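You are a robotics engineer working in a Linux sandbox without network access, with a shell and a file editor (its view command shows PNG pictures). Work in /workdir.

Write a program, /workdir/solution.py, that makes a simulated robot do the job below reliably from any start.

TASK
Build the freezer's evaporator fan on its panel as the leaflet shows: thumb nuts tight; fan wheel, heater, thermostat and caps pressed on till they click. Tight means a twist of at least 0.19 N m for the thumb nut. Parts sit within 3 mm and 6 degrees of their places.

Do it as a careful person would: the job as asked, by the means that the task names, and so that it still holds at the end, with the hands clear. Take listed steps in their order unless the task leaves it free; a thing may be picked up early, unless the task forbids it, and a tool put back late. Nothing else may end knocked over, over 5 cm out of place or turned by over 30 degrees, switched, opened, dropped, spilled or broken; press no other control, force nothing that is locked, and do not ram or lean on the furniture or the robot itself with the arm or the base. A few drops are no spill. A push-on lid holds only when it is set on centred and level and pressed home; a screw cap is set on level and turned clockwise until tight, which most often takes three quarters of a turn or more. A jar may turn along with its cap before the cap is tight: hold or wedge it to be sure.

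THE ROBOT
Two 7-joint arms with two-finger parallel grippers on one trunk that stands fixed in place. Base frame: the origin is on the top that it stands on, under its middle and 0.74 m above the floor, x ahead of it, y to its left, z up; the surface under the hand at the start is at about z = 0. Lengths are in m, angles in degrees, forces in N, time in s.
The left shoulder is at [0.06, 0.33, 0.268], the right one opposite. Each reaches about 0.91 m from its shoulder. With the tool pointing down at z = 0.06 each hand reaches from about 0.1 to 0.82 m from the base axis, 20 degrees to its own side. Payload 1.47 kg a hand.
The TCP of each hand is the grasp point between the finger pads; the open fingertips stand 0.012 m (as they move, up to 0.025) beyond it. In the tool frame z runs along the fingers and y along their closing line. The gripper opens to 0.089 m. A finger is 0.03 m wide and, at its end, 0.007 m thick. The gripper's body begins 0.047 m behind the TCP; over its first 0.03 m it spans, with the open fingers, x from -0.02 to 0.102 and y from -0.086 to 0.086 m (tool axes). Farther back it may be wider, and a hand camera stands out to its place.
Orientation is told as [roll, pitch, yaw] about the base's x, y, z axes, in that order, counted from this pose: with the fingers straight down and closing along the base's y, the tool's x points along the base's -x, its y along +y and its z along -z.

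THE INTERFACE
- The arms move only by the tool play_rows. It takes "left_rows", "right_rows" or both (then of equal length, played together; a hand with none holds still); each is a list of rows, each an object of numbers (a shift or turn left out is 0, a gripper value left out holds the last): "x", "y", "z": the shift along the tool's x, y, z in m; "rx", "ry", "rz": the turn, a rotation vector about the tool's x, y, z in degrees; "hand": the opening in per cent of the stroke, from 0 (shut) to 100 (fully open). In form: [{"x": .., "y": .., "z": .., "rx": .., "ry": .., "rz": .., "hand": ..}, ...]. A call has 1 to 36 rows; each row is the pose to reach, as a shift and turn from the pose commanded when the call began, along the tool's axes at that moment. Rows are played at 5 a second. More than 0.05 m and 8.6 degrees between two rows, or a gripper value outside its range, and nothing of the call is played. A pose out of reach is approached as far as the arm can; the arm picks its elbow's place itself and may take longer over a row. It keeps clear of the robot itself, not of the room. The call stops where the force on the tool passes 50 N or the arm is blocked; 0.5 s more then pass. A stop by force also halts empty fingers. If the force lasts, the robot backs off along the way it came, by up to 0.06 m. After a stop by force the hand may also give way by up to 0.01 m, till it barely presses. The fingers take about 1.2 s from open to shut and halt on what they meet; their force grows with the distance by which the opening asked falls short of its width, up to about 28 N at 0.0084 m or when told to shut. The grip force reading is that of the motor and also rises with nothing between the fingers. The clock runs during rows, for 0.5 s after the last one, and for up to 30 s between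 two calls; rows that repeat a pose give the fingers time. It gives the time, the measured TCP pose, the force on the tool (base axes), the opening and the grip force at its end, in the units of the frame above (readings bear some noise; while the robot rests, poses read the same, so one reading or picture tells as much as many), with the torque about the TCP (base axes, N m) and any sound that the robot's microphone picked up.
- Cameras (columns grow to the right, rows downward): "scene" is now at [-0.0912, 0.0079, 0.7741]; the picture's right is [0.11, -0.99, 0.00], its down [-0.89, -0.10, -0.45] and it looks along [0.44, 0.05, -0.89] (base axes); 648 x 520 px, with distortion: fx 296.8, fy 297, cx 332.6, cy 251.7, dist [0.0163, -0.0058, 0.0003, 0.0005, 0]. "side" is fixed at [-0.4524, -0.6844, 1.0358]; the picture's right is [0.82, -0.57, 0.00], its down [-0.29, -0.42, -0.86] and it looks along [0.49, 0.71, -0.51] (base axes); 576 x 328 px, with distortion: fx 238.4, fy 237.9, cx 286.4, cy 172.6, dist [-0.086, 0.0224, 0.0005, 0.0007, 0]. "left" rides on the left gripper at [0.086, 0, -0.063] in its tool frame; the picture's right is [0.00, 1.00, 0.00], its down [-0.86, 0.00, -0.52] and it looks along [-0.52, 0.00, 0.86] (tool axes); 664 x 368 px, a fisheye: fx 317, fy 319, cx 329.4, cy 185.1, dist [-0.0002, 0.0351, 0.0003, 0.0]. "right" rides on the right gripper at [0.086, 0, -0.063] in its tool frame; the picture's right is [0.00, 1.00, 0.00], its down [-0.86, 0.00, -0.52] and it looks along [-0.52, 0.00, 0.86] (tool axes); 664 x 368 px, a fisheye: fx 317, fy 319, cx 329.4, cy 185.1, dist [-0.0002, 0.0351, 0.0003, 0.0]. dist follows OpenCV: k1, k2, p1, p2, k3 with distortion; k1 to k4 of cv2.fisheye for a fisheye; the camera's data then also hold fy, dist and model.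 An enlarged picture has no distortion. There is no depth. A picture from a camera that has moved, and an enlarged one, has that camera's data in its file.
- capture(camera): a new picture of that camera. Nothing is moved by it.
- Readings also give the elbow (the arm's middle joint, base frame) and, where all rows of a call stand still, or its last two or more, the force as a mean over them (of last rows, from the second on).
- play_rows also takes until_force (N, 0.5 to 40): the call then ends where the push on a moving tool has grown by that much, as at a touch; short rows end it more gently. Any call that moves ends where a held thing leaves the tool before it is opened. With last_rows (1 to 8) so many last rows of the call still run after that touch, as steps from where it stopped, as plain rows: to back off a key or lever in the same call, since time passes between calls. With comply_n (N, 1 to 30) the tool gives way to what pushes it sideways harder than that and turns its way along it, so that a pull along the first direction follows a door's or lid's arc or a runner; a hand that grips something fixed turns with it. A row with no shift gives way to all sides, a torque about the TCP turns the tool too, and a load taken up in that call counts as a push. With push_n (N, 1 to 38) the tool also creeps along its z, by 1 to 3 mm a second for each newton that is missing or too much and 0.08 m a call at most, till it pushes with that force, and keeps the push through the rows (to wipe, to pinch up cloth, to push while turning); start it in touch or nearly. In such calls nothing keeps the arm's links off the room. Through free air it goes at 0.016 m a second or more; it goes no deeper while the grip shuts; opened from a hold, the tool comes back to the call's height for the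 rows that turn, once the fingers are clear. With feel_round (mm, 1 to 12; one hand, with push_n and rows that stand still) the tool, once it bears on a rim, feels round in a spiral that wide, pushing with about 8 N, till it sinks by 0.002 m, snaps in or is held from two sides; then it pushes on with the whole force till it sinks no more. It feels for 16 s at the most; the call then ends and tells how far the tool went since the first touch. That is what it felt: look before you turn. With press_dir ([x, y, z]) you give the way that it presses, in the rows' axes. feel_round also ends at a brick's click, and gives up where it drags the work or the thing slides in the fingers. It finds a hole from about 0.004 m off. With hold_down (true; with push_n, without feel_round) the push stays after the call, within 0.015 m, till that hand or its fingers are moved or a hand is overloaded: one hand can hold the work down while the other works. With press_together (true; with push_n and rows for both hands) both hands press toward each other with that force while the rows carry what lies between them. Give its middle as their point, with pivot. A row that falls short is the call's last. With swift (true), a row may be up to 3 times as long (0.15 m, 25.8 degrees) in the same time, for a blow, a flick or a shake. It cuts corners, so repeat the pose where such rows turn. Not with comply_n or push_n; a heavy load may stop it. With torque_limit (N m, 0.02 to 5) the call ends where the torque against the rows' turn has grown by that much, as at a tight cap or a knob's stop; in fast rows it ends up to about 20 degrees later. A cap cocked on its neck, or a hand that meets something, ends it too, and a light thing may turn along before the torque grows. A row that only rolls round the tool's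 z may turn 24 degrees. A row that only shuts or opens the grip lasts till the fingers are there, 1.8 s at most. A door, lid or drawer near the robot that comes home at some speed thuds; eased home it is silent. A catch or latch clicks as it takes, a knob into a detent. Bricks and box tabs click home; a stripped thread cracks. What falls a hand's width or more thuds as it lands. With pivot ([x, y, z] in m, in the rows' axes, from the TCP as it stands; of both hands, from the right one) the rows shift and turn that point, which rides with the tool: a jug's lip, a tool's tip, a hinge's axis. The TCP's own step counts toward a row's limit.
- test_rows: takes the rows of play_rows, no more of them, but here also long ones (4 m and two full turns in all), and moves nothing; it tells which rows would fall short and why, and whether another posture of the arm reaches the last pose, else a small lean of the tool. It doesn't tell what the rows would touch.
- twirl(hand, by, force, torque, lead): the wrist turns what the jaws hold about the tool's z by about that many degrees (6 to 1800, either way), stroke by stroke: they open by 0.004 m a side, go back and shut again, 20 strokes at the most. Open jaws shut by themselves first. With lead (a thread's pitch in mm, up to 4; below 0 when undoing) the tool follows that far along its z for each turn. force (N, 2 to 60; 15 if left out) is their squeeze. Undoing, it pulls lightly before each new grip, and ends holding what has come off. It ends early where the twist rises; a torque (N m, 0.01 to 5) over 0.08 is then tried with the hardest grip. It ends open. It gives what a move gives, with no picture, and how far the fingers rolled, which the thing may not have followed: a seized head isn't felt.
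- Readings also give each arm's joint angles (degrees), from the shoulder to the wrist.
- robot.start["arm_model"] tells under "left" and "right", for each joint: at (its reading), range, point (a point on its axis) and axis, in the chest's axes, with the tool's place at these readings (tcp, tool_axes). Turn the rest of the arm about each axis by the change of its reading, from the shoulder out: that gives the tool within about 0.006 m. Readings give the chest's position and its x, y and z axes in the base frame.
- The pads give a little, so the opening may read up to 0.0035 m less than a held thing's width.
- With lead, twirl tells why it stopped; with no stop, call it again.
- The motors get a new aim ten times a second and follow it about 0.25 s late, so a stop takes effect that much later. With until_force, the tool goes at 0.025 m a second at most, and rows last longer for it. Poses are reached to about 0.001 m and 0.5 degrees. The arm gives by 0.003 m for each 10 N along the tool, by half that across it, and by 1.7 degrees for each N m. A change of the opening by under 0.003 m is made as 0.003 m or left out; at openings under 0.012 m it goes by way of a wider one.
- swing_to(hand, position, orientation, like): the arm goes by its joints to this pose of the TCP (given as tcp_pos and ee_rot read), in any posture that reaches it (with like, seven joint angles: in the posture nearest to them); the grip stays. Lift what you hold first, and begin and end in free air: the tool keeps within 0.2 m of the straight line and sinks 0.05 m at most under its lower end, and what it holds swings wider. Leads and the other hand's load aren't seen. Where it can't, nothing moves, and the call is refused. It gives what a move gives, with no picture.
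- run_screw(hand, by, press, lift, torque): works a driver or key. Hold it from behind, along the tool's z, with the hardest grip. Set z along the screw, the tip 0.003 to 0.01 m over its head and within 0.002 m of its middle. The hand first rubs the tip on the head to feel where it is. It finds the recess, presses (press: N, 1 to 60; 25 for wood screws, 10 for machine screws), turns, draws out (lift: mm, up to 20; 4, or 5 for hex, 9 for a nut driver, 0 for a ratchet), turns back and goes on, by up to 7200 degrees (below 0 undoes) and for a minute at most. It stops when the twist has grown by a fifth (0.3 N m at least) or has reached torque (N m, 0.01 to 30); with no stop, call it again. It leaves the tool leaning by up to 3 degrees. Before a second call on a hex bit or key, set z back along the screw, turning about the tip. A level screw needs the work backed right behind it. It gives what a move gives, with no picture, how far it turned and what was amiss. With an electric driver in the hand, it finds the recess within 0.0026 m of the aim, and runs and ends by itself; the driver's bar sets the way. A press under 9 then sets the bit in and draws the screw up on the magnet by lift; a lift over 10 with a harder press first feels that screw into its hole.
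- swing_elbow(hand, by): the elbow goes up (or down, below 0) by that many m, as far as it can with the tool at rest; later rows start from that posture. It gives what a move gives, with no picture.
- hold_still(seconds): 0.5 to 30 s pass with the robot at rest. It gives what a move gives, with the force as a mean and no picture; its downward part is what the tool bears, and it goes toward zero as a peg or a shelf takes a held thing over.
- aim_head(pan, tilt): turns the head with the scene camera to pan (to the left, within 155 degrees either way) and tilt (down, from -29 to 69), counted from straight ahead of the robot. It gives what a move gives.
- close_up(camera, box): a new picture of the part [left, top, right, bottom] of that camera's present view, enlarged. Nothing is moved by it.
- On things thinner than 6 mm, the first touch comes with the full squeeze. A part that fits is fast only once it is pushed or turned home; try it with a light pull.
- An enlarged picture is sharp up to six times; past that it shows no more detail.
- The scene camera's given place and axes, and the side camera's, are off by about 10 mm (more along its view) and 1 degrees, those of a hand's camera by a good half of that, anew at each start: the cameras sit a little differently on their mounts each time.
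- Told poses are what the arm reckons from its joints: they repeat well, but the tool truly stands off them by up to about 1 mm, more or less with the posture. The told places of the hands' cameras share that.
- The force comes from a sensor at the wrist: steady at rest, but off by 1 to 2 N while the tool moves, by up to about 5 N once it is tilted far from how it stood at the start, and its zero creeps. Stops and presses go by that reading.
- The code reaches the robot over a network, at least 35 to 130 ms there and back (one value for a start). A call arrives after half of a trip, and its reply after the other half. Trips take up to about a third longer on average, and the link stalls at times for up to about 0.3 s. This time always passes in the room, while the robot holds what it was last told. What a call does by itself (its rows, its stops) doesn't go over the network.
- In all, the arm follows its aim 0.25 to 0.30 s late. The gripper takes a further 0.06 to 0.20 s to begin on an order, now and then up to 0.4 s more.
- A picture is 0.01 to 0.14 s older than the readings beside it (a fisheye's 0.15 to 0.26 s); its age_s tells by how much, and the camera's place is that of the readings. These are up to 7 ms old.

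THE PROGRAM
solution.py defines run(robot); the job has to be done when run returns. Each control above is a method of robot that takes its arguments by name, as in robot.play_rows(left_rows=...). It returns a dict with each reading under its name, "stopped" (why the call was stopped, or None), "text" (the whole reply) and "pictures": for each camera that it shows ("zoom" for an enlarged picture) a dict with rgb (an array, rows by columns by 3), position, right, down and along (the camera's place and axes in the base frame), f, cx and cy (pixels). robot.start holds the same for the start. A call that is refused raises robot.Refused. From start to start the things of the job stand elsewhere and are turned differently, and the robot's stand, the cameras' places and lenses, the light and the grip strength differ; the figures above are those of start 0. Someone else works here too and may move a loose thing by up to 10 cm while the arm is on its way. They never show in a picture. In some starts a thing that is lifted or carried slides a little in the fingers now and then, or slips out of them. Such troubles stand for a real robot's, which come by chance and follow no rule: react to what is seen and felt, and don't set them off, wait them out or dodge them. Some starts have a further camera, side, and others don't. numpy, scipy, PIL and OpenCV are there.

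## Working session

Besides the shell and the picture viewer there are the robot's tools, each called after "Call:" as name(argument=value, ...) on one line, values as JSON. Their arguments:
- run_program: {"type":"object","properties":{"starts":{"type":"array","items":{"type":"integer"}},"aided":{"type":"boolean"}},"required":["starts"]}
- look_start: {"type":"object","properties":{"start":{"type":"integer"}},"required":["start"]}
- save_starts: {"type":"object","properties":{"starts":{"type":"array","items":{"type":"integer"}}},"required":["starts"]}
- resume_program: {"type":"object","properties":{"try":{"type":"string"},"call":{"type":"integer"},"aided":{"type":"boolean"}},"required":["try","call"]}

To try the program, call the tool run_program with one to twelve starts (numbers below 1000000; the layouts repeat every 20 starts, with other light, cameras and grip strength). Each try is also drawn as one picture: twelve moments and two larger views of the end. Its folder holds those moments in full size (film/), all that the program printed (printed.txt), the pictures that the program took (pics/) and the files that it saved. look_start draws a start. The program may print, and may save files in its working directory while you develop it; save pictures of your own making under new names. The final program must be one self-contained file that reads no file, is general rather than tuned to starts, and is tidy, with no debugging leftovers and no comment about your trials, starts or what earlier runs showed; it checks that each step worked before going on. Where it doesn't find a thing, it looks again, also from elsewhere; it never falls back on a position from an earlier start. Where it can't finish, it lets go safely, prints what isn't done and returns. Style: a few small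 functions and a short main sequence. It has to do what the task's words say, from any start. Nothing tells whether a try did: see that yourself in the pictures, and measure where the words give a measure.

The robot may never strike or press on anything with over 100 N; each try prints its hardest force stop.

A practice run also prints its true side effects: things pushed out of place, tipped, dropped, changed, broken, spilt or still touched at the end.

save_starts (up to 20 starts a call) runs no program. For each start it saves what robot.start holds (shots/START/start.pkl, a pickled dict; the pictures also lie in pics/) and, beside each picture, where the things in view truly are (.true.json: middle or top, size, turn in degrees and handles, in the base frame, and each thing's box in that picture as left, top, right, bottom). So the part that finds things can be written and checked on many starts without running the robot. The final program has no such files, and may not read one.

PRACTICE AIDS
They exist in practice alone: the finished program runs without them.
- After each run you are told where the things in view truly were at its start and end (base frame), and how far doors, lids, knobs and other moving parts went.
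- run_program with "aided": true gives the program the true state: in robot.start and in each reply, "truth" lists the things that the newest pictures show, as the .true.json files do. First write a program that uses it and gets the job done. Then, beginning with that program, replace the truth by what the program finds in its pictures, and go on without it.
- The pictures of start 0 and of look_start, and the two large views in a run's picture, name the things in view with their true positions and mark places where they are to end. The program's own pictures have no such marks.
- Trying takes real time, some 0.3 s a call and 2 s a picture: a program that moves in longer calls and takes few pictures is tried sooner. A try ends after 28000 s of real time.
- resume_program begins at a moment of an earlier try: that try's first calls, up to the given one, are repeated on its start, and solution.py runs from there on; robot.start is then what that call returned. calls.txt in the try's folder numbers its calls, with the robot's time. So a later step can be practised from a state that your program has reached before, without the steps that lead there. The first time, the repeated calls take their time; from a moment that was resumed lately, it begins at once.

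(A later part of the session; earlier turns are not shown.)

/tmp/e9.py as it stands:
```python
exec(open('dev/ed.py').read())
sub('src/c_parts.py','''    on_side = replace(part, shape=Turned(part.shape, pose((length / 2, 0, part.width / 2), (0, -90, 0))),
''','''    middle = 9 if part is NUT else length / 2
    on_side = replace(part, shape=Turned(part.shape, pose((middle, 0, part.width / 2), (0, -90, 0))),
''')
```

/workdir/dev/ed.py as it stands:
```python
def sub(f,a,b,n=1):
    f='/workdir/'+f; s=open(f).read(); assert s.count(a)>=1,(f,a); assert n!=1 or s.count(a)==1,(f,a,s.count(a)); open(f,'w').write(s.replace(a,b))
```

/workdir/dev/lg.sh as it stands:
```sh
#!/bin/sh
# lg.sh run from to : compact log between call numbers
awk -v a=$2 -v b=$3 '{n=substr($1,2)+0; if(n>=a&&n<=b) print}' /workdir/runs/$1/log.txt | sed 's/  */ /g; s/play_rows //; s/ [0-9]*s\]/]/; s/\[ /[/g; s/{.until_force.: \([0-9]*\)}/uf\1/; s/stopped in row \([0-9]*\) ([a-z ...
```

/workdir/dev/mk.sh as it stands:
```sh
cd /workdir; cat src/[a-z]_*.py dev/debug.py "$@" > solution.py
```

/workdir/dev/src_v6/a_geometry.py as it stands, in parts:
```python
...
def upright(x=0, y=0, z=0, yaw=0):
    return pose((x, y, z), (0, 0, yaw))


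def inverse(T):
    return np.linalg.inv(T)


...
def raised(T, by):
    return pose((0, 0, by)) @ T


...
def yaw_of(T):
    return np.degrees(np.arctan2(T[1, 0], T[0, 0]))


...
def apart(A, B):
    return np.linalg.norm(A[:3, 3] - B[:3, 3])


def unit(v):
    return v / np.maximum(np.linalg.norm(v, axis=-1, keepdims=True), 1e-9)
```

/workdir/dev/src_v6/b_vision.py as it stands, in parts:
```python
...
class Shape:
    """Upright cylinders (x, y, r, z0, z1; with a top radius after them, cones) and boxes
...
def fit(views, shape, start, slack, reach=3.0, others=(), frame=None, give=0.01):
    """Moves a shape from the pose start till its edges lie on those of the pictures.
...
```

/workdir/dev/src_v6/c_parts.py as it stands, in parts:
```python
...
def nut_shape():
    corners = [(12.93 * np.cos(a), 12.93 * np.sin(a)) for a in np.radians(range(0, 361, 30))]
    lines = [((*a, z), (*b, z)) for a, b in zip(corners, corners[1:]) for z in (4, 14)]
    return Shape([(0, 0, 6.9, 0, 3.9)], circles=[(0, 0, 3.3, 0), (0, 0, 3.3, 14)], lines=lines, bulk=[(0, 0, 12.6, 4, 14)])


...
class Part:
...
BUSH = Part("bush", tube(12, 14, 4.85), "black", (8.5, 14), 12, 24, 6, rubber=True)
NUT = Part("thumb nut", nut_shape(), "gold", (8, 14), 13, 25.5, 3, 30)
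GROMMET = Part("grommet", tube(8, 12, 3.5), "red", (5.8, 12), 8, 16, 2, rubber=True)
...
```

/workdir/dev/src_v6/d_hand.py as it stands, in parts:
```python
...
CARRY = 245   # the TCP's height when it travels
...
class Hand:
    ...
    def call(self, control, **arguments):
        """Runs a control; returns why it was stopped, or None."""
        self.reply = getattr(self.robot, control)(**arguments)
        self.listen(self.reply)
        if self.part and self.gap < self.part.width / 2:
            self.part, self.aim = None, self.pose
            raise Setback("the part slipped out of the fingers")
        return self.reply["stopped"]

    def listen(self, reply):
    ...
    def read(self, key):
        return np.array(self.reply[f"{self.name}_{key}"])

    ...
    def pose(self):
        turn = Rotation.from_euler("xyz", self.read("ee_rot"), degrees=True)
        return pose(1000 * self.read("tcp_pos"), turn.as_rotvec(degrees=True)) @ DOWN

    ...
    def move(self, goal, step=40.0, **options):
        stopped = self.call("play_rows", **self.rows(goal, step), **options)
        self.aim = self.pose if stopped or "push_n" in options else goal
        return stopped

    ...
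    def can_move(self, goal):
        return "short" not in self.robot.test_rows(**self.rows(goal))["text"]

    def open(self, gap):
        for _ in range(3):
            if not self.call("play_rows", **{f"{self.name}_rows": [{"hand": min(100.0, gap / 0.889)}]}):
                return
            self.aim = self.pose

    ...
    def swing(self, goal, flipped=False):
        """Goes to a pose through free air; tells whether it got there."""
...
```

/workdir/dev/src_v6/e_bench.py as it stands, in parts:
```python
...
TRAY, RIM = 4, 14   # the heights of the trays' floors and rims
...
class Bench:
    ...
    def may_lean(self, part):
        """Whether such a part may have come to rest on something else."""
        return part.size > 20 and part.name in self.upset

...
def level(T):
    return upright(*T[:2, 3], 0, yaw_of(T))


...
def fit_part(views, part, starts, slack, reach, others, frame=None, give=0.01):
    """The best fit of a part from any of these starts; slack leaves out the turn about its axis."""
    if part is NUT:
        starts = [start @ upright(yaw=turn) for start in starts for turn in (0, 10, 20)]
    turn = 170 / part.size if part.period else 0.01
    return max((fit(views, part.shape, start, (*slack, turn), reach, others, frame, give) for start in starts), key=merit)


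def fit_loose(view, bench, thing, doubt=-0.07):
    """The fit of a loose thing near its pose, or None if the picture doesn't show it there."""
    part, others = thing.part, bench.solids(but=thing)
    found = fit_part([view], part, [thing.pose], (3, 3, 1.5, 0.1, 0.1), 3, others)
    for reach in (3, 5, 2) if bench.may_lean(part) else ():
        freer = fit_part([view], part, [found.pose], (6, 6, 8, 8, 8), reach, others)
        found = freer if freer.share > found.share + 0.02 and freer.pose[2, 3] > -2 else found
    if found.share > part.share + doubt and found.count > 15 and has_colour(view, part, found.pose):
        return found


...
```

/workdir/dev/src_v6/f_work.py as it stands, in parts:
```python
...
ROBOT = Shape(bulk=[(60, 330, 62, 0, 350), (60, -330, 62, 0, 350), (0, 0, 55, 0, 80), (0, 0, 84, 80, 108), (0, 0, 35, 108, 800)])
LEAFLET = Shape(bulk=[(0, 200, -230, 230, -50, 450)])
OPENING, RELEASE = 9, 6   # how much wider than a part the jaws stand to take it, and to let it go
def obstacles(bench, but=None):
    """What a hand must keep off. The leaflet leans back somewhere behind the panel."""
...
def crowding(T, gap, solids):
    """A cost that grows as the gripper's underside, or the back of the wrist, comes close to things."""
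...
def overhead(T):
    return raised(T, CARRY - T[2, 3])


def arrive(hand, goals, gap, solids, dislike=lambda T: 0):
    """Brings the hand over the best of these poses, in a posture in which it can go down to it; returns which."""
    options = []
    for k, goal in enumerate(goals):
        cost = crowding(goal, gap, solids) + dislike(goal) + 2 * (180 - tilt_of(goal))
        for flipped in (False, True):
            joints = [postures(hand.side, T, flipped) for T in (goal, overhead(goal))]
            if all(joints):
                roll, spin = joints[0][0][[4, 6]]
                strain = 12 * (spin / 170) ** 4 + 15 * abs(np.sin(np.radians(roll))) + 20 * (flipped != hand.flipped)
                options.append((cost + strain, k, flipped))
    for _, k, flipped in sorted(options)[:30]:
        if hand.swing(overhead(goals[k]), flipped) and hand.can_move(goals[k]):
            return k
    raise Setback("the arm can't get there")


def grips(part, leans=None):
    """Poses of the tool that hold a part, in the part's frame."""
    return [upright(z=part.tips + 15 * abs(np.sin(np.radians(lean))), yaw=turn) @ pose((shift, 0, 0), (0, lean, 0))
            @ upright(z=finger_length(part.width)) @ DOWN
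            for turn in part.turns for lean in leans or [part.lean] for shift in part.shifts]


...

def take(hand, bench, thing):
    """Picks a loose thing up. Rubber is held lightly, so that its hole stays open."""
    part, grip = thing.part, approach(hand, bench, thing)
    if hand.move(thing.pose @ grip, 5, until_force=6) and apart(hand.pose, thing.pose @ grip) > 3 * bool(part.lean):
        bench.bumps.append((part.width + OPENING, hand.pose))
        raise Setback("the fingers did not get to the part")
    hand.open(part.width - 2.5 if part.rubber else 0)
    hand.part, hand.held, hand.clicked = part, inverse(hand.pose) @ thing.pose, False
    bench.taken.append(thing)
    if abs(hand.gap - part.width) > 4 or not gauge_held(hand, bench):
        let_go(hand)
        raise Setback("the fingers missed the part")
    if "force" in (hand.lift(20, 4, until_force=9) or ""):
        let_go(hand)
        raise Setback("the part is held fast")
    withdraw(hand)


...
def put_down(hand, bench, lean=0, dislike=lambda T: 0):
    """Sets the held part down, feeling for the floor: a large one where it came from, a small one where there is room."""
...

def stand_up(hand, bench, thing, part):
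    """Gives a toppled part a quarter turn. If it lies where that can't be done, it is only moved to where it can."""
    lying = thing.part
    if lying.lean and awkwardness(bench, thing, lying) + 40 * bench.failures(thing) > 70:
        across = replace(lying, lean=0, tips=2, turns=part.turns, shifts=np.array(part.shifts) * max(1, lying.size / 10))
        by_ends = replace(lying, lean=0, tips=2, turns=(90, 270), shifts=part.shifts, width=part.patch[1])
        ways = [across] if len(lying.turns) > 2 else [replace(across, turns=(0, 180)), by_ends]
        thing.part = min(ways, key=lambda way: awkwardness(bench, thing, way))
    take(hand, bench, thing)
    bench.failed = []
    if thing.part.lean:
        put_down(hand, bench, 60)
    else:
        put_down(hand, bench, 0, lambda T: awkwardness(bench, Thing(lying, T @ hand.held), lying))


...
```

```bash
cd /workdir; sh dev/lg.sh 034_start25 560 592 200 | grep -v "swing_to.*\[[-0-9]* -60 " | head -50; echo; sh dev/lg.sh 034_start25 611 651 200 | grep -v "swing_to.*\[[-0-9]* -60 \|fit [^g]" | head -70
```

```text
[560] uf6 [343. 132.7 142.5] [0.0, -0.3, -65.9] F [-0.6, -0.7, 2.5] gap 15.9 
[561] fit grommet 0.95/155 [343.12 132.53 115.85 0.02 -0.22 -65.9 ] d [0.01 -0.1 -0.01 -0.15 0.02 -0. ]
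[561] HEIGHT grommet -0.14
[562] [342.8 132.6 141.4] [0.0, -0.3, -65.9] F [-0.1, 0.0, 0.1] gap 21.6 
[563] [342.6 132.4 166.2] [0.0, -0.3, -65.9] F [-0.1, 0.0, -0.1] gap 21.6 
[564] fit P 0.68/348 [411.55 73.39 0.23 -0.05 -0.07 -175.91] d [-0. 0.54 0.09 0.1 0.04 -0.02]
[565] fit grommet 1.00/248 [342.89 132.94 116.2 0.04 0. -65.91] d [-0.33 0.17 -0.02 0.08 -0.05 0. ]
[565] SEATED grommet [-0.29 -0.23 -0.02 0.08 0.05 0. ] tool [0.29 -0.23 0.01]
[566] [342.9 132.3 245.2] [0.0, -0.3, -65.9] F [-0.3, -0.1, -0.2] gap 21.6 
[566] ===== 14 grommet
[572] swing_to [237.3 -339.1 245.4] [0.1, -0.3, -0.1] F [-0.2, 0.0, -0.1] gap 21.6 [45 -36 -29 142 163 -71 27]
[573] test hand would fall short: row 1, 2, 3, 4, 5, 6, 7 (row 1: the arm would meet the robot's body; short by 0.006 m and 0.0 degrees; no clear posture reaches the last pose from here; it does with 
[574] swing_to [237.1 -339.6 244.9] [0.1, -0.1, 15.0] F [-0.1, -0.2, 0.0] gap 21.6 [44 -35 -28 142 163 -71 11]
[575] CROWD 7
[577] [237. -339.7 244.8] [0.1, -0.1, 15.0] F [-0.1, 0.0, -0.1] gap 24.9 
[578] [236.4 -338.4 80.3] [0.1, 0.0, 15.0] F [-0.2, 0.0, 0.1] gap 24.9 right hand out of reach, approached as far as the arm can: row 5 (row 5: the arm would meet the robot's body; short by 0.009 m an
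[579] fit grommet 1.00/284 [236.54 -339.03 4.73 -0.04 -0.02 0. ] d [0.28 -0.06 0.36 -0.04 -0.02 -0. ]
[580] uf6 [236.2 -338.4 79.4] [0.1, -0.1, 15.0] F [-0.3, -0.2, 0.0] gap 24.9 right hand out of reach, approached as far as the arm can: row 1 (row 1: the arm would meet the robot's body; short by 0.00
[581] [236.2 -338.4 79.4] [0.1, -0.1, 15.0] F [-0.4, -0.1, 0.0] gap 13.5 
[582] fit grommet 1.00/286 [236.5 -338.85 4.76 -0.07 -0.11 -0. ] d [-0.04 0.18 0.02 -0.03 -0.09 -0. ]
[583] uf9 [236.5 -338.5 99.5] [0.1, -0.1, 15.0] F [0.0, 0.0, -0.2] gap 13.5 
[584] [236.3 -338.6 293.2] [0.1, -0.2, 15.0] F [-0.2, 0.1, -0.1] gap 13.5 
[590] swing_to [351.2 4.8 244.7] [0.2, 0.3, 149.0] F [-0.1, 0.1, -0.3] gap 13.5 [46 -5 3 120 0 66 80]
[591] CROWD 0
[592] fit grommet 0.20/285 [351.94 5.65 169.7 0.84 -0.46 133.99] d [0.24 0.7 -0.36 0.75 0.73 -0. ]

[611] fit grommet 0.16/242 [352.28 5.26 119.67 -0.27 -1.03 73.79] d [0.38 -0.08 3.27 0.32 -0.84 -0. ]
[611] fit grommet 0.48/219 [351.37 7.53 146.85 8.05 -15.01 73.54] d [-0.52 2.19 15.45 17.58 4.87 1.91]
[611] SEATED grommet none
[611] PRINT grommet: the part is not on its seat
[612] [352.3 5.1 245.6] [0.0, 0.1, 73.8] F [-0.5, 0.9, -0.5] gap 21.9 
[614] swing_to [329.9 330.4 245.6] [-0.3, 0.3, 90.1] F [-0.2, 1.0, -0.5] gap 21.9 [1 -42 -1 150 -1 72 -89]
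[616] swing_to [330.1 460.2 245.1] [-0.1, 0.2, 90.0] F [-0.3, 0.5, -0.2] gap 21.9 [-24 -35 -2 145 -1 70 -115]
[618] swing_to [330.2 199.6 244.7] [-0.2, -0.1, 89.9] F [-0.4, 0.8, -0.4] gap 21.9 [26 -35 0 145 0 70 -64]
[620] swing_to [420.7 329.9 245.4] [0.0, -0.2, -179.8] F [-0.5, 0.6, 0.0] gap 21.9 [0 -22 0 135 0 66 0]
[622] swing_to [300.3 420.2 245.7] [0.1, -0.1, -89.8] F [-1.0, 0.0, 0.2] gap 21.9 [-21 -45 0 151 0 74 69]
[624] swing_to [240.8 519.3 300.2] [0.0, 0.1, -179.7] F [-0.3, 0.5, -0.5] gap 21.9 [-48 -44 1 141 1 82 -47]
[625] swing_to [329.8 -229.8 245.1] [-0.1, -0.2, -89.9] F [0.0, 0.1, 0.1] gap 0.0 [21 -37 0 147 0 71 -70]
[626] SEEN grommet lean 0 period 0 0.94@[237. -340. 4.] 0.94@[237. -340. 4.]
[626] SEEN grommet lean -20 period 180 0.57@[238. -339. 4.] 0.51@[237. -337. 4.] 0.57@[237. -339. 4.]
[632] swing_to [236.8 -339.6 244.7] [0.0, -0.1, 0.0] F [0.2, 0.2, -0.1] gap 0.0 [45 -36 -29 142 163 -71 27]
[633] test hand would fall short: row 1, 2, 3, 4, 5, 6, 7 (row 1: the arm would meet the robot's body; short by 0.006 m and 0.0 degrees; no clear posture reaches the last pose from here; it does with 
[634] swing_to [236.6 -339.7 244.6] [0.0, 0.0, 15.0] F [-0.1, 0.0, 0.0] gap 0.0 [44 -35 -28 142 163 -71 11]
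[635] CROWD 8
[637] [236.8 -340. 245.7] [0.0, 0.0, 14.9] F [-0.2, 0.1, 0.0] gap 24.9 
[638] [236.1 -338.7 79.6] [0.0, 0.1, 14.9] F [-0.3, -0.2, 0.2] gap 24.9 right hand out of reach, approached as far as the arm can: row 5 (row 5: the arm would meet the robot's body; short by 0.009 m a
[639] fit grommet 1.00/285 [236.2 -338.91 4.69 -0.03 -0.03 0. ] d [-0.03 -0.09 0.73 -0.03 -0.03 -0. ]
[639] fit grommet 1.00/285 [236.2 -338.91 4.69 -0.03 -0.03 -0. ] d [-0.03 -0.09 0.69 -0.03 -0.03 -0. ]
[639] fit grommet 0.17/271 [242.08 -354.24 3.6 -0. -0. 0. ] d [-0.15 -0.42 -0.4 -0. -0. 0. ]
[639] fit grommet 0.12/244 [251.16 -352.02 4.6 0. 0. 0. ] d [-0.07 0.3 0.6 0. 0. 0. ]
[639] fit grommet 0.05/125 [264.65 -346.78 4.05 -0. 0. 0. ] d [-0.08 1.04 0.05 -0. 0. 0. ]
[639] SEEN grommet lean 0 period 0 0.96@[236. -339. 5.]
[639] fit grommet~ 0.40/288 [234.69 -338.96 4.68 0. -0.01 5.57] d [-0.04 -0.15 0.68 0. -0.01 5.57]
[639] fit grommet~ 0.27/286 [234.43 -340.1 2.21 -0. 0. 89. ] d [-0.3 -1.28 -1.79 -0. -0. -1. ]
[639] fit grommet~ 0.34/285 [233.83 -324.92 4.06 -0.02 0.01 109.35] d [-0.9 0.39 0.06 -0.01 -0.01 6.22]
[639] fit grommet~ 0.11/235 [234.74 -322.46 4.17 -0. -0. -160.16] d [0.01 2.86 0.17 -0. 0. 6.72]
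[639] fit grommet~ 0.14/242 [243.79 -321.83 4.13 0.01 -0.01 106.21] d [0.05 0.49 0.13 0.01 0. 3.08]
[639] fit grommet~ 0.09/243 [244.42 -321.8 4.07 -0. 0. -179.48] d [0.68 0.52 0.07 -0. 0. -12.61]
[639] fit grommet~ 0.11/47 [267.23 -349.39 4.19 0. 0. 82.01] d [1. -0.07 0.19 0. 0. -0.49]
[639] fit grommet~ 0.08/113 [266.41 -350.66 3.95 -0. -0. 172.4 ] d [0.18 -1.34 -0.05 0. -0. -0.1 ]
[640] uf6 [236.4 -338.6 79.9] [0.0, 0.0, 14.9] F [-0.2, 0.0, 0.0] gap 24.9 right hand out of reach, approached as far as the arm can: row 1 (row 1: the arm would meet the robot's body; short by 0.005 
[641] [236.4 -338.6 79.8] [0.0, 0.0, 14.9] F [-0.3, -0.1, 0.2] gap 14.1 
[642] fit grommet 1.00/285 [236.5 -338.83 4.71 -0.07 -0.13 -0. ] d [0.29 0.08 0.02 -0.04 -0.1 -0. ]
[643] uf9 [236.5 -338.7 99.8] [0.0, 0.0, 14.9] F [-0.2, -0.1, -0.1] gap 14.1 
[644] [236. -339.1 293.1] [0.0, -0.1, 14.9] F [0.0, 0.0, 0.0] gap 14.1 
[650] swing_to [351.3 6. 245.3] [0.1, 0.3, 148.8] F [0.0, 0.1, 0.0] gap 14.1 [44 -5 5 120 0 65 80]
[651] CROWD 0
```

```bash
cd /workdir; grep -h "out of reach" runs/034_*/log.txt runs/030_*/log.txt runs/029_*/log.txt runs/03[23]_*/log.txt | sed 's/  */ /g' | cut -c1-290 | head -30; grep -c "would fall short" runs/034_*/log.txt
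```

```text
[474 1020s] play_rows right [223.4 146.3 171. ] [-0.1, 0.0, -62.3] F [-1.0, 0.1, -0.1] gap 21.6 right hand out of reach, approached as far as the arm can: row 1 (row 1: the arm would meet the other arm; short by 0.035 m and 0.0 degrees)
[578 1193s] play_rows right [ 236.4 -338.4 80.3] [0.1, 0.0, 15.0] F [-0.2, 0.0, 0.1] gap 24.9 right hand out of reach, approached as far as the arm can: row 5 (row 5: the arm would meet the robot's body; short by 0.009 m and 0.0 degrees)
[580 1194s] play_rows right {'until_force': 6} [ 236.2 -338.4 79.4] [0.1, -0.1, 15.0] F [-0.3, -0.2, 0.0] gap 24.9 right hand out of reach, approached as far as the arm can: row 1 (row 1: the arm would meet the robot's body; short by 0.004 m and 0.0 degrees)
[638 1293s] play_rows right [ 236.1 -338.7 79.6] [0.0, 0.1, 14.9] F [-0.3, -0.2, 0.2] gap 24.9 right hand out of reach, approached as far as the arm can: row 5 (row 5: the arm would meet the robot's body; short by 0.009 m and 0.0 degrees)
[640 1295s] play_rows right {'until_force': 6} [ 236.4 -338.6 79.9] [0.0, 0.0, 14.9] F [-0.2, 0.0, 0.0] gap 24.9 right hand out of reach, approached as far as the arm can: row 1 (row 1: the arm would meet the robot's body; short by 0.005 m and 0.0 degrees)
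[290 635s] play_rows left {'until_force': 6} [208.9 429.4 41.3] [0.2, 0.2, 20.2] F [0.0, -1.3, 1.1] gap 36.1 left hand out of reach, approached as far as the arm can: row 7 (row 7: the arm would meet the robot's body; short by 0.005 m and 0.0 degrees)
[294 641s] play_rows left [209.1 429.1 156.3] [0.2, 0.1, 20.8] F [-0.2, -1.2, 0.9] gap 32.0 left hand out of reach, approached as far as the arm can: row 3 (row 3: the arm would meet the robot's body; short by 0.024 m and 0.0 degrees)
[438 967s] play_rows right [156.7 156.9 193.6] [-0.1, 0.2, -112.0] F [0.1, -0.2, 0.7] gap 29.3 right hand out of reach, approached as far as the arm can: row 4 (row 4: the arm would meet the other arm; short by 0.018 m and 0.0 degrees)
[449 1020s] play_rows right [155.5 156.2 211.5] [-0.3, 0.3, -111.9] F [0.6, -0.3, 0.3] gap 22.4 right hand out of reach, approached as far as the arm can: row 5 (row 5: the arm would meet the other arm; short by 0.034 m and 0.0 degrees)
[530 1102s] play_rows right [156.9 156.8 225.5] [0.3, 0.6, -109.0] F [0.4, -0.2, 0.6] gap 28.5 right hand out of reach, approached as far as the arm can: row 5 (row 5: the arm would meet the other arm; short by 0.02 m and 0.0 degrees)
[527 1169s] play_rows right [135.3 89.2 237.7] [0.0, -0.2, -37.8] F [-0.5, 0.1, -0.8] gap 21.6 right hand out of reach, approached as far as the arm can: row 2 (row 2: the arm would meet the other arm; short by 0.007 m and 0.0 degrees)
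[220 451s] play_rows right [ 272. -340.4 158.7] [0.0, -41.2, -30.0] F [1.6, -1.4, -0.4] gap 14.5 right hand out of reach, approached as far as the arm can: row 8 (row 8: the arm would meet the robot's body; short by 0.006 m and 3.0 degrees)
runs/034_start20/log.txt:0
runs/034_start23/log.txt:2
runs/034_start24/log.txt:2
runs/034_start25/log.txt:3
runs/034_start26/log.txt:0
runs/034_start27/log.txt:0
runs/034_start29/log.txt:0
runs/034_start30/log.txt:2
runs/034_start32/log.txt:1
runs/034_start33/log.txt:0
runs/034_start34/log.txt:1
runs/034_start35/log.txt:0
```

```bash
cd /workdir; grep -l "meet the other arm" runs/034_*/log.txt runs/030_*/log.txt runs/029_*/log.txt; f=$(grep -l "^\[474.*other arm" runs/034_*/log.txt); r=$(basename $(dirname $f)); sh dev/lg.sh $r 440 485 210 | grep -v "fit " | grep "swing\|reach\|=====\|^\[47" ; grep "swing_to left" $f | awk '{n=substr($1,2)+0; if(n<474) l=$0} END{print l}'; grep -h "^474\|^ *474" runs/$r/calls.txt | cut -c1-600
```

```text
runs/034_start23/log.txt
runs/034_start32/log.txt
runs/030_start19/log.txt
runs/029_start19/log.txt
runs/029_start21/log.txt
runs/029_start31/log.txt
[450] swing_to [350.5 -395.2 359.6] [-35.9, -54.6, 30.7] F [-0.9, 0.4, -0.2] gap 14.7 [2 -60 0 150 157 -30 3]
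[451] swing_to [431.4 -348.6 511.1] [-104.2, -53.7, 107.1] F [-0.8, 0.4, 0.0] gap 14.7 [0 -60 0 150 146 10 -1]
[452] swing_to [433.4 -330.4 536.6] [-93.1, -9.4, 107.3] F [-0.8, 0.9, 0.1] gap 14.7 [-1 -60 0 150 101 18 -1]
[453] swing_to [432.8 -320. 529.7] [-73.8, 37.1, 115.5] F [-0.9, 0.2, 0.1] gap 14.7 [0 -60 0 150 49 20 1]
[454] swing_to [412.6 -330.4 437.1] [0.4, 49.9, -179.5] F [-0.7, 0.5, 0.2] gap 14.7 [0 -60 0 150 0 40 0]
[455] swing_to [225.6 146. 244.9] [-0.1, 0.0, -62.3] F [-0.9, -0.1, -0.1] gap 14.7 [62 6 9 107 -1 67 -46]
[470] [223.8 146.3 142.5] [-0.2, -0.1, -62.3] F [-1.0, -0.3, 0.1] gap 21.6 
[471] [223.6 146.2 165.7] [-0.1, 0.0, -62.3] F [-1.2, 0.2, -0.1] gap 21.6 
[473] SEATED grommet [-0.26 0.22 0.08 -0.12 -0.07 -0. ] tool [-0.28 0.19 -0.08]
[474] [223.4 146.3 171. ] [-0.1, 0.0, -62.3] F [-1.0, 0.1, -0.1] gap 21.6 right hand out of reach, approached as far as the arm can: row 1 (row 1: the arm would meet the other arm; short by 0.035 m and 0.0 degr
[474] ===== 12 grommet
[475] swing_to [413. -330.6 436.6] [0.0, 50.0, 179.7] F [-1.0, 0.3, 0.0] gap 21.6 [0 -60 0 150 0 40 0]
[476] swing_to [433. -320. 529.6] [-74.1, 37.1, 115.3] F [-0.8, 0.4, 0.0] gap 21.6 [0 -60 0 150 50 20 0]
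[477] swing_to [433. -330.1 537.6] [-92.9, -9.6, 107.4] F [-0.7, 0.7, 0.2] gap 21.6 [0 -60 0 150 100 17 0]
[478] swing_to [431.1 -348.3 511.1] [-103.8, -53.7, 106.8] F [-0.8, 0.3, 0.4] gap 21.6 [-2 -60 2 150 143 11 3]
[479] swing_to [350.4 -395. 359.9] [-36.4, -54.5, 30.8] F [-0.8, 0.1, 0.4] gap 21.6 [1 -60 0 150 157 -30 4]
[480] swing_to [221.2 -297.9 245.4] [-0.1, 0.0, -15.1] F [-0.7, 0.0, -0.2] gap 21.6 [59 -38 -27 144 163 -72 58]
[328 821s] swing_to left  [239.5 520.1 299.7] [0.0, -0.1, 179.9] F [-0.3, 0.9, 0.1] gap 35.9 [-48 -44   1 141   0  82 -47]
474 1019.8 s play_rows
```

```bash
cd /workdir; cat > /tmp/e10.py <<'EOF'
exec(open('dev/ed.py').read())
# falling short counts as a stop
sub('src/d_hand.py','''        return self.reply["stopped"]
''','''        return self.reply["stopped"] or ("out of reach" if "out of reach" in self.reply["text"] else None)
''')
sub('src/f_work.py','''LEAFLET = Shape(''','''PARKED_ARM = Shape(bulk=[(0, 0, 140, 0, 350)])
LEAFLET = Shape(''')
sub('src/f_work.py','''    options = []
    for k, goal in enumerate(goals):
''','''    options, solids = [], solids + [(PARKED_ARM, upright(60, -330 * hand.side))]
    for k, goal in enumerate(goals):
''')
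sub('src/f_work.py','''        if hand.swing(overhead(goals[k]), flipped) and hand.can_move(goals[k]):
''','''        margin = pose(2.5 * unit((60, 330 * hand.side, 0) - goals[k][:3, 3] * (1, 1, 0)))
        if hand.swing(overhead(goals[k]), flipped) and hand.can_move(margin @ goals[k]):
''')
sub('src/f_work.py','''    for _ in range(3):
        if hand.aim[2, 3] < CARRY - 5:
            hand.move(overhead(hand.aim))
''','''    for forward in (0, 8, 16):
        if hand.aim[2, 3] < CARRY - 5:
            hand.move(upright(forward) @ overhead(hand.aim))
''')
sub('src/f_work.py','''    if hand.move(thing.pose @ grip, 5, until_force=6) and apart(hand.pose, thing.pose @ grip) > 3 * bool(part.lean):
''','''    if hand.move(thing.pose @ grip, 5, until_force=6) and apart(hand.pose, thing.pose @ grip) > (3 if part.lean else 2):
''')
sub('src/f_work.py','''    bench.taken.append(thing)
''','''    bench.taken, bench.bumps = bench.taken + [thing], []
''')
# the nut counts as round
sub('src/c_parts.py','''NUT = Part("thumb nut", nut_shape(), "gold", (8, 14), 13, 25.5, 3, 30)''','''NUT = Part("thumb nut", nut_shape(), "gold", (8, 14), 13, 25.5, 3)''')
sub('src/e_bench.py','''    if part is NUT:
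        starts = [start @ upright(yaw=turn) for start in starts for turn in (0, 10, 20)]
    turn = 170 / part.size if part.period else 0.01
    return max((fit(views, part.shape, start, (*slack, turn), reach, others, frame, give) for start in starts), key=merit)
''','''    spins, turn = ((0, 10, -10), 13) if part is NUT else ((0,), 170 / part.size if part.period else 0.01)
    found = max((fit(views, part.shape, start @ upright(yaw=spin), (*slack, turn), reach, others, frame, give)
                 for start in starts for spin in spins), key=merit)
    spun = 0 if part.period else yaw_of(inverse(starts[0]) @ found.pose)
    return found._replace(pose=found.pose @ upright(yaw=-spun))
''')
sub('src/e_bench.py','''    found = fit_part([view], part, [thing.pose], (3, 3, 1.5, 0.1, 0.1), 3, others)
''','''    flat = [raised(level(thing.pose), TRAY + part.rest)] * bench.may_lean(part)
    found = fit_part([view], part, [thing.pose] + flat, (3, 3, 1.5, 0.1, 0.1), 3, others)
''')
sub('src/e_bench.py','''found.share + 0.02 and freer''','''found.share + 0.04 and freer''')
# make room
sub('src/f_work.py','''def stand_up(hand, bench, thing, part):''','''def make_room(hand, bench, thing):
    """Moves small things aside that keep the fingers from this one."""
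    gap = thing.part.width + OPENING
    for _ in range(3):
        solids = obstacles(bench, thing)
        best = min((thing.pose @ grip for grip in grips(thing.part)), key=lambda T: crowding(T, gap, solids))
        hindering = [other for other in bench.loose if other is not thing and not other.part.large
                     and crowding(best, gap, [(other.part.shape, other.pose)]) > 150]
        if not hindering:
            return
        take(hand, bench, hindering[0])
        put_down(hand, bench)


def stand_up(hand, bench, thing, part):''')
sub('src/g_main.py','''            take(hand, bench, thing)
''','''            make_room(hand, bench, thing)
            take(hand, bench, thing)
''')
EOF
python3 /tmp/e10.py; grep -n "NUT" src/*.py; ls runs/034_start30/*.pkl | grep "s_"; cat dev/res.py; grep -n "^1[89][0-9] " runs/034_start30/calls.txt | head -12
```

```text
src/c_parts.py:71:NUT = Part("thumb nut", nut_shape(), "gold", (8, 14), 13, 25.5, 3)
src/c_parts.py:93:    middle = 9 if part is NUT else length / 2
src/c_parts.py:127:    *[Step(NUT, upright(*p, 77), 88.3, "thread") for p in STUDS],
src/e_bench.py:149:    spins, turn = ((0, 10, -10), 13) if part is NUT else ((0,), 170 / part.size if part.period else 0.01)
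src/f_work.py:111:    options = grips(part, (0, -12) if hand.reach(thing.pose) < 150 and part is not NUT and not part.lean else None)
src/f_work.py:364:        hand.move(fingertips_at(hand, bench, seat, off[2, 3] + NUT.tips, NUT.width), 3, until_force=6)
runs/034_start30/s_0.pkl
runs/034_start30/s_1.pkl
runs/034_start30/s_10.pkl
runs/034_start30/s_11.pkl
runs/034_start30/s_12.pkl
runs/034_start30/s_13.pkl
runs/034_start30/s_14.pkl
runs/034_start30/s_15.pkl
runs/034_start30/s_16.pkl
runs/034_start30/s_17.pkl
runs/034_start30/s_18.pkl
runs/034_start30/s_19.pkl
runs/034_start30/s_2.pkl
runs/034_start30/s_3.pkl
runs/034_start30/s_4.pkl
runs/034_start30/s_5.pkl
runs/034_start30/s_6.pkl
runs/034_start30/s_7.pkl
runs/034_start30/s_8.pkl
runs/034_start30/s_9.pkl
import sys,pickle,base64,zlib,subprocess
f,*exp=sys.argv[1:]
s=pickle.load(open(f,'rb')); s=s.get('state',s)
subprocess.run(['sh','dev/mk.sh',*exp])
open('solution.py','a').write('\nSTATE = pickle.loads(zlib.decompress(base64.b64decode(%r)))\n'%base64.b64encode(zlib.compress(pickle.dumps(s))))
print('call',s['calls'],'done',s['done'])
180:180 317.2 s swing_to
181:181 318.9 s swing_to
182:182 321.0 s swing_to
183:183 321.1 s test_rows
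184:184 321.6 s close_up
185:185 323.6 s play_rows
186:186 325.5 s play_rows
187:187 325.9 s close_up
188:188 327.9 s play_rows
189:189 328.2 s close_up
190:190 332.0 s swing_to
191:191 332.3 s test_rows
```

```bash
cd /workdir; echo "LAST = 8" > /tmp/last.py; python3 dev/res.py runs/034_start30/s_5.pkl dev/e9.py /tmp/last.py
```

```text
call 176 done 5
```

Call:
resume_program(try="034_start30", call=176)

```text
start 30: the program ran to its end; ended at 906 s after 180 calls; force stops 0; side effects: none; picture: runs/035_start30/film.png
truly, at the start (base frame, m): fan panel middle [0.335, 0.023, 0.073], turned -86.0 degrees; motor bush middle [0.367, 0.425, 0.011], turned -83.0 degrees; motor bush middle [0.374, 0.368, 0.011], turned -83.0 degrees; fan motor middle [0.419, 0.288, 0.053], turned -83.0 degrees; long spacer middle [0.426, 0.435, 0.032], turned -83.0 degrees; long spacer middle [0.433, 0.38, 0.032], turned -83.0 degrees; motor strap middle [0.273, 0.295, 0.009], turned -83.0 degrees; fan guard middle [0.426, -0.24, 0.012], turned -90.0 degrees; red grommet middle [0.305, -0.384, 0.01], turned -23.0 degrees; red grommet middle [0.408, -0.342, 0.01], turned 29.0 degrees; red grommet middle [0.234, -0.321, 0.01], turned -93.0 degrees; red grommet middle [0.356, -0.341, 0.01], turned -142.0 degrees; thumb nut middle [0.31, 0.415, 0.011], turned -83.0 degrees; thumb nut middle [0.254, 0.408, 0.011], turned -83.0 degrees; evaporator fan wheel middle [0.27, -0.214, 0.019], turned -90.0 degrees; push cap middle [0.323, 0.331, 0.014], turned -83.0 degrees
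truly, at the end (base frame, m): fan panel middle [0.335, 0.023, 0.073], turned -86.0 degrees; motor bush middle [0.332, 0.077, 0.061], turned 123.0 degrees; motor bush middle [0.332, 0.078, 0.019], turned -28.0 degrees; fan motor middle [0.346, 0.078, 0.063], turned -86.0 degrees; long spacer middle [0.335, 0.031, 0.04], turned -138.0 degrees; long spacer middle [0.328, 0.123, 0.04], turned -48.0 degrees; motor strap middle [0.331, 0.077, 0.073], turned -86.0 degrees; fan guard middle [0.426, -0.24, 0.012], turned -90.0 degrees; red grommet middle [0.305, -0.384, 0.01], turned -23.0 degrees; red grommet middle [0.408, -0.342, 0.01], turned 29.0 degrees; red grommet middle [0.234, -0.321, 0.01], turned -93.0 degrees; red grommet middle [0.356, -0.341, 0.01], turned -142.0 degrees; thumb nut middle [0.328, 0.123, 0.084], turned -151.0 degrees; thumb nut middle [0.334, 0.032, 0.084], turned -31.0 degrees; evaporator fan wheel middle [0.27, -0.214, 0.019], turned -90.0 degrees; push cap middle [0.322, 0.332, 0.014], turned -83.0 degrees
[187] strap: the part is not where it was
[355] The fan is built.
```

```bash
cd /workdir; sh dev/lg.sh 035_start30 187 275 140 | grep -v "swing_to.*\[[-0-9]* -60 \|fit " | head -70; python3 dev/stats.py 034 | tail -40
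```

```text
[187] PRINT strap: the part is not where it was
[188] [270.5 294.5 245. ] [0.1, -0.1, -82.4] F [0.2, 0.2, 0.2] gap 33.6 
[189] SEEN strap lean 0 period 180 0.87@[300. 286. 3.]
[190] swing_to [332.5 287.3 244.6] [0.0, 0.1, 0.2] F [0.3, -0.1, 0.1] gap 33.6 [87 -24 -60 125 158 -69 37]
[191] CROWD 20
[192] SEEN thumb nut lean 0 period 0 0.96@[307. 416. 4.]
[193] [332.3 287.4 244.5] [-0.1, 0.1, 0.1] F [0.3, -0.1, 0.1] gap 24.4 
[194] [332.6 287. 71.8] [-0.1, 0.1, 0.1] F [0.1, 0.0, -0.2] gap 24.4 
[196] uf6 [332.2 287.5 32.5] [-0.1, 0.1, 0.1] F [0.2, 0.1, -0.1] gap 24.4 
[197] [332.2 287.5 32.5] [-0.1, 0.1, 0.1] F [0.1, 0.1, -0.2] gap 14.8 
[199] uf9 [332.5 286.8 52.8] [-0.1, 0.1, 0.1] F [0.0, 0.3, -0.3] gap 14.8 
[200] [332. 287.1 244.6] [0.0, 0.1, 0.1] F [0.1, -0.1, -0.3] gap 14.8 
[206] swing_to [387.3 356.1 245. ] [0.2, 0.1, -172.2] F [0.3, 0.1, 0.2] gap 14.8 [-4 -29 -1 141 0 68 3]
[207] CROWD 0
[208] [385.9 355.9 77.4] [0.2, 0.0, -172.2] F [0.0, -0.2, 0.0] gap 14.8 
[209] uf4 [387.2 356.2 32.4] [0.2, 0.0, -172.2] F [0.1, -0.1, 0.5] gap 14.8 r25 TOUCH
[210] [387.2 356.2 32.3] [0.2, 0.0, -172.2] F [0.0, 0.1, 0.0] gap 20.9 
[211] [386.6 356.2 57.2] [0.2, 0.0, -172.2] F [0.2, -0.1, -0.3] gap 21.2 
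[212] [387. 355. 244.9] [0.2, 0.0, -172.2] F [0.1, 0.0, -0.3] gap 21.2 
[213] swing_to [391.6 356.5 244.9] [0.1, -0.1, 179.8] F [0.2, 0.0, -0.1] gap 20.9 [-4 -28 0 140 0 67 -5]
[214] SEEN cap lean 0 period 0 0.81@[391. 357. 4.]
[215] swing_to [299.6 284.1 244.9] [-0.2, 0.2, 95.9] F [0.3, 0.0, -0.1] gap 20.9 [11 -48 0 153 0 75 -74]
[216] CROWD 0
[218] [299.9 284.3 245. ] [-0.1, 0.2, 96.0] F [0.4, 0.0, -0.2] gap 32.8 
[219] [301.9 284.6 66.3] [2.7, -2.1, 96.0] F [0.0, -0.1, 0.1] gap 33.1 
[221] uf6 [299.5 286.6 30.9] [0.1, -0.1, 96.0] F [0.2, 0.0, 0.1] gap 32.8 
[222] [299.6 286.3 30.9] [0.1, -0.1, 96.0] F [0.1, -0.1, 0.2] gap 24.1 
[224] uf9 [299.5 286.4 50.8] [0.1, -0.1, 96.0] F [0.1, -0.1, -0.6] gap 24.1 
[225] [299.4 286.3 244.6] [0.1, -0.1, 96.0] F [0.0, 0.0, -0.3] gap 24.1 
[226] swing_to [330.5 78.5 245. ] [-0.2, 0.1, 94.6] F [0.2, 0.2, -0.4] gap 24.1 [42 -20 0 134 0 66 -43]
[227] CROWD 15
[230] [331.2 77.2 164. ] [0.0, -0.2, 94.6] F [0.3, 0.0, -0.2] gap 24.1 
[233] uf6 [331.3 77.6 140.8] [0.0, -0.2, 94.6] F [0.2, 0.0, -0.1] gap 24.1 
[234] uf5 [331.1 77.4 120.3] [0.1, -0.2, 94.6] F [0.2, -0.1, -0.2] gap 24.1 
[237] uf6 [331. 77.4 116.6] [0.1, -0.2, 94.6] F [0.2, -0.1, -0.1] gap 24.1 
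[238] uf6 [330.9 77.5 111.9] [0.0, -0.2, 94.6] F [0.2, 0.2, -0.2] gap 24.1 
[239] uf6 [331.2 77.5 98.2] [0.1, -0.2, 94.6] F [0.2, 0.0, -0.3] gap 24.1 
[240] uf6 [331.5 77.3 95.2] [0.1, -0.1, 94.6] F [-0.2, 0.2, 2.8] gap 24.1 
[240] HEIGHT strap 0.11
[241] [331. 77.3 93.9] [0.1, -0.1, 94.6] F [0.1, -0.1, 0.1] gap 29.6 
[242] [330.9 77.5 119. ] [0.0, -0.1, 94.6] F [0.3, -0.1, -0.2] gap 29.6 
[244] SEATED strap [-0.52 -0.42 0.36 -0.31 0.12 -0.04] tool [0.51 -0.42 -0.36]
[245] [330.8 78. 245.1] [0.0, -0.1, 94.6] F [0.4, 0.1, -0.2] gap 29.6 
[245] ===== 6 thumb nut
[246] swing_to [307.8 416.3 245.5] [0.1, -0.3, -89.9] F [0.5, -0.1, -0.2] gap 29.6 [-20 -44 0 150 1 73 70]
[247] CROWD 1
[249] [308.1 416. 245.5] [0.1, -0.2, -90.1] F [0.5, 0.0, 0.0] gap 34.5 
[250] [308.8 415.1 71.8] [0.0, 0.0, -90.0] F [0.2, 0.0, 0.0] gap 34.5 
[252] uf6 [309.2 414.8 31.5] [0.0, 0.0, -90.1] F [0.4, 0.1, -0.2] gap 34.5 
[253] [309.2 414.8 31.6] [0.0, 0.0, -90.1] F [0.4, 0.1, 0.0] gap 25.2 
[255] uf9 [309.2 414.9 51.5] [0.1, 0.0, -90.1] F [0.2, 0.0, -0.7] gap 25.2 
[256] [309.2 414.2 245.9] [0.0, 0.1, -90.0] F [0.3, -0.1, -0.5] gap 25.2 
[257] swing_to [327.1 124.2 245.4] [0.2, -0.1, -134.9] F [0.1, 0.0, -0.5] gap 25.2 [36 -27 2 140 1 67 82]
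[258] CROWD 21
[261] [327.7 123.8 144.1] [0.2, -0.1, -134.9] F [0.3, 0.2, -0.5] gap 25.2 
[264] uf6 [327.3 123.6 121. ] [0.2, -0.1, -134.9] F [0.1, 0.0, -0.4] gap 25.2 
[267] uf6 [327.8 123.6 117.4] [0.2, -0.1, -134.9] F [0.2, 0.1, -0.4] gap 25.2 
[268] uf6 [327.6 123.1 112. ] [0.2, -0.1, -134.9] F [-0.2, -0.1, -0.6] gap 25.2 
[269] uf6 [327.3 123.2 110.7] [0.1, -0.1, -134.9] F [0.3, 0.0, 0.0] gap 25.2 r3 TOUCH
[269] HEIGHT thumb nut 5.89
[270] [327.3 123.2 110.7] [0.1, -0.1, -134.9] F [0.3, 0.0, -0.2] gap 31.3 
[271] [327.3 123.3 135.9] [0.1, -0.1, -134.9] F [0.3, -0.1, -0.2] gap 31.3 
[273] SEATED thumb nut [0.2 -0.45 5.61 0.22 0.03 -0. ] tool [-0.47 0.21 -5.61]
[274] uf6 [327.5 123.4 110.5] [0.1, -0.1, -134.9] F [0.1, -0.1, -0.1] gap 31.3 
[275] twirl {'by': 720, 'force': 15, 'torque': 0.28, 'lead': 1.5} [328.4 124.3 109.5] [0.6, 0.0, 44.8] F [-0.1, 0.1, -0.4] gap 38.3 fingers 
034_start20 tilt [0.12, 0.21]; 034_start23 tilt [0.09, 0.2]; 034_start24 tilt [0.08, 0.18]; 034_start25 tilt [0.15, 0.28]; 034_start26 tilt [0.13, 0.25]; 034_start27 tilt [0.09, 0.19]; 034_start29 tilt [0.09, 0.22]; 034_start30 tilt [0.08, 0.16]; 034_start32 tilt [0.06, 0.12]; 034_start33 tilt [0.11, 0.2]; 034_start34 tilt [0.08, 0.2]; 034_start35 tilt [0.08, 0.16]; 
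spacer     n=24 held z 4.26±0.17 dz -0.14 share 0.85 min 0.75| seated z 0.05 toolx 0.03 y 0.03 | H [-0.4  0.3  0.7]
bush       n=24 held z 4.21±0.27 dz 0.32 share 0.95 min 0.91| seated z -0.10 toolx 0.07 y 0.02 | H [-0.9 -0.1  0.5]
motor      n=12 held z 6.93±0.12 dz 0.18 share 0.76 min 0.67| seated z -0.34 toolx -0.08 y -0.03 | H [-0.5 -0.4 -0.2 -0.2 -0.1  0.1  0.1  0.1  0.2  0.2  0.2  0.5]
strap      n=12 held z 4.21±0.37 dz 0.23 share 0.92 min 0.86| seated z 0.27 toolx 0.48 y 0.29 | H [-0.3 -0.1 -0.1 -0.   0.1  0.1  0.2  0.3  0.3  0.4  0.4  0.4]
thumb nut  n=24 held z 3.98±0.20 dz 0.56 share 1.00 min 0.97| seated z 1.35 toolx -0.35 y 0.05 | H [5.  5.9 6.3]
fan wheel  n=12 held z 4.25±0.20 dz -0.12 share 0.83 min 0.81| seated z -0.23 toolx 1.04 y -0.10 | H [-1.  -0.9 -0.6 -0.6 -0.5 -0.5 -0.4 -0.4 -0.4 -0.4 -0.3 -0.3]
thermostat n=12 held z 5.28±0.35 dz 0.15 share 0.85 min 0.79| seated z 0.28 toolx -0.27 y 0.05 | H [-0.9 -0.2 -0.2 -0.   0.1  0.3  0.5  0.6  0.6  0.9  1.   1. ]
heater     n=12 held z 11.12±0.17 dz 0.30 share 0.84 min 0.77| seated z -0.11 toolx 0.45 y -0.05 | H [-0.7 -0.5 -0.5 -0.2 -0.2 -0.2 -0.2 -0.1 -0.   0.4  0.5  0.8]
grommet    n=51 held z 4.47±1.16 dz 0.32 share 0.94 min 0.75| seated z 0.05 toolx 0.05 y -0.04 | H [-0.7  0.1  0.6]
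guard      n=12 held z 4.59±0.17 dz -0.32 share 0.69 min 0.62| seated z 0.14 toolx 0.36 y -0.13 | H [-0.8 -0.7 -0.5 -0.4 -0.4 -0.4 -0.3 -0.2 -0.2 -0.1  0.2  0.4]
cap        n=48 held z 4.30±0.23 dz -0.24 share 0.92 min 0.84| seated z 0.21 toolx 0.32 y 0.11 | H [-0.8 -0.2  0.2]
```

```bash
cd /workdir; cp -r src dev/src_v7; sh dev/mk.sh dev/e9.py; df -h /workdir | tail -1; du -sh runs
```

```text
/dev/vda        252G   11G   71G  14% /
9.4G	runs
```

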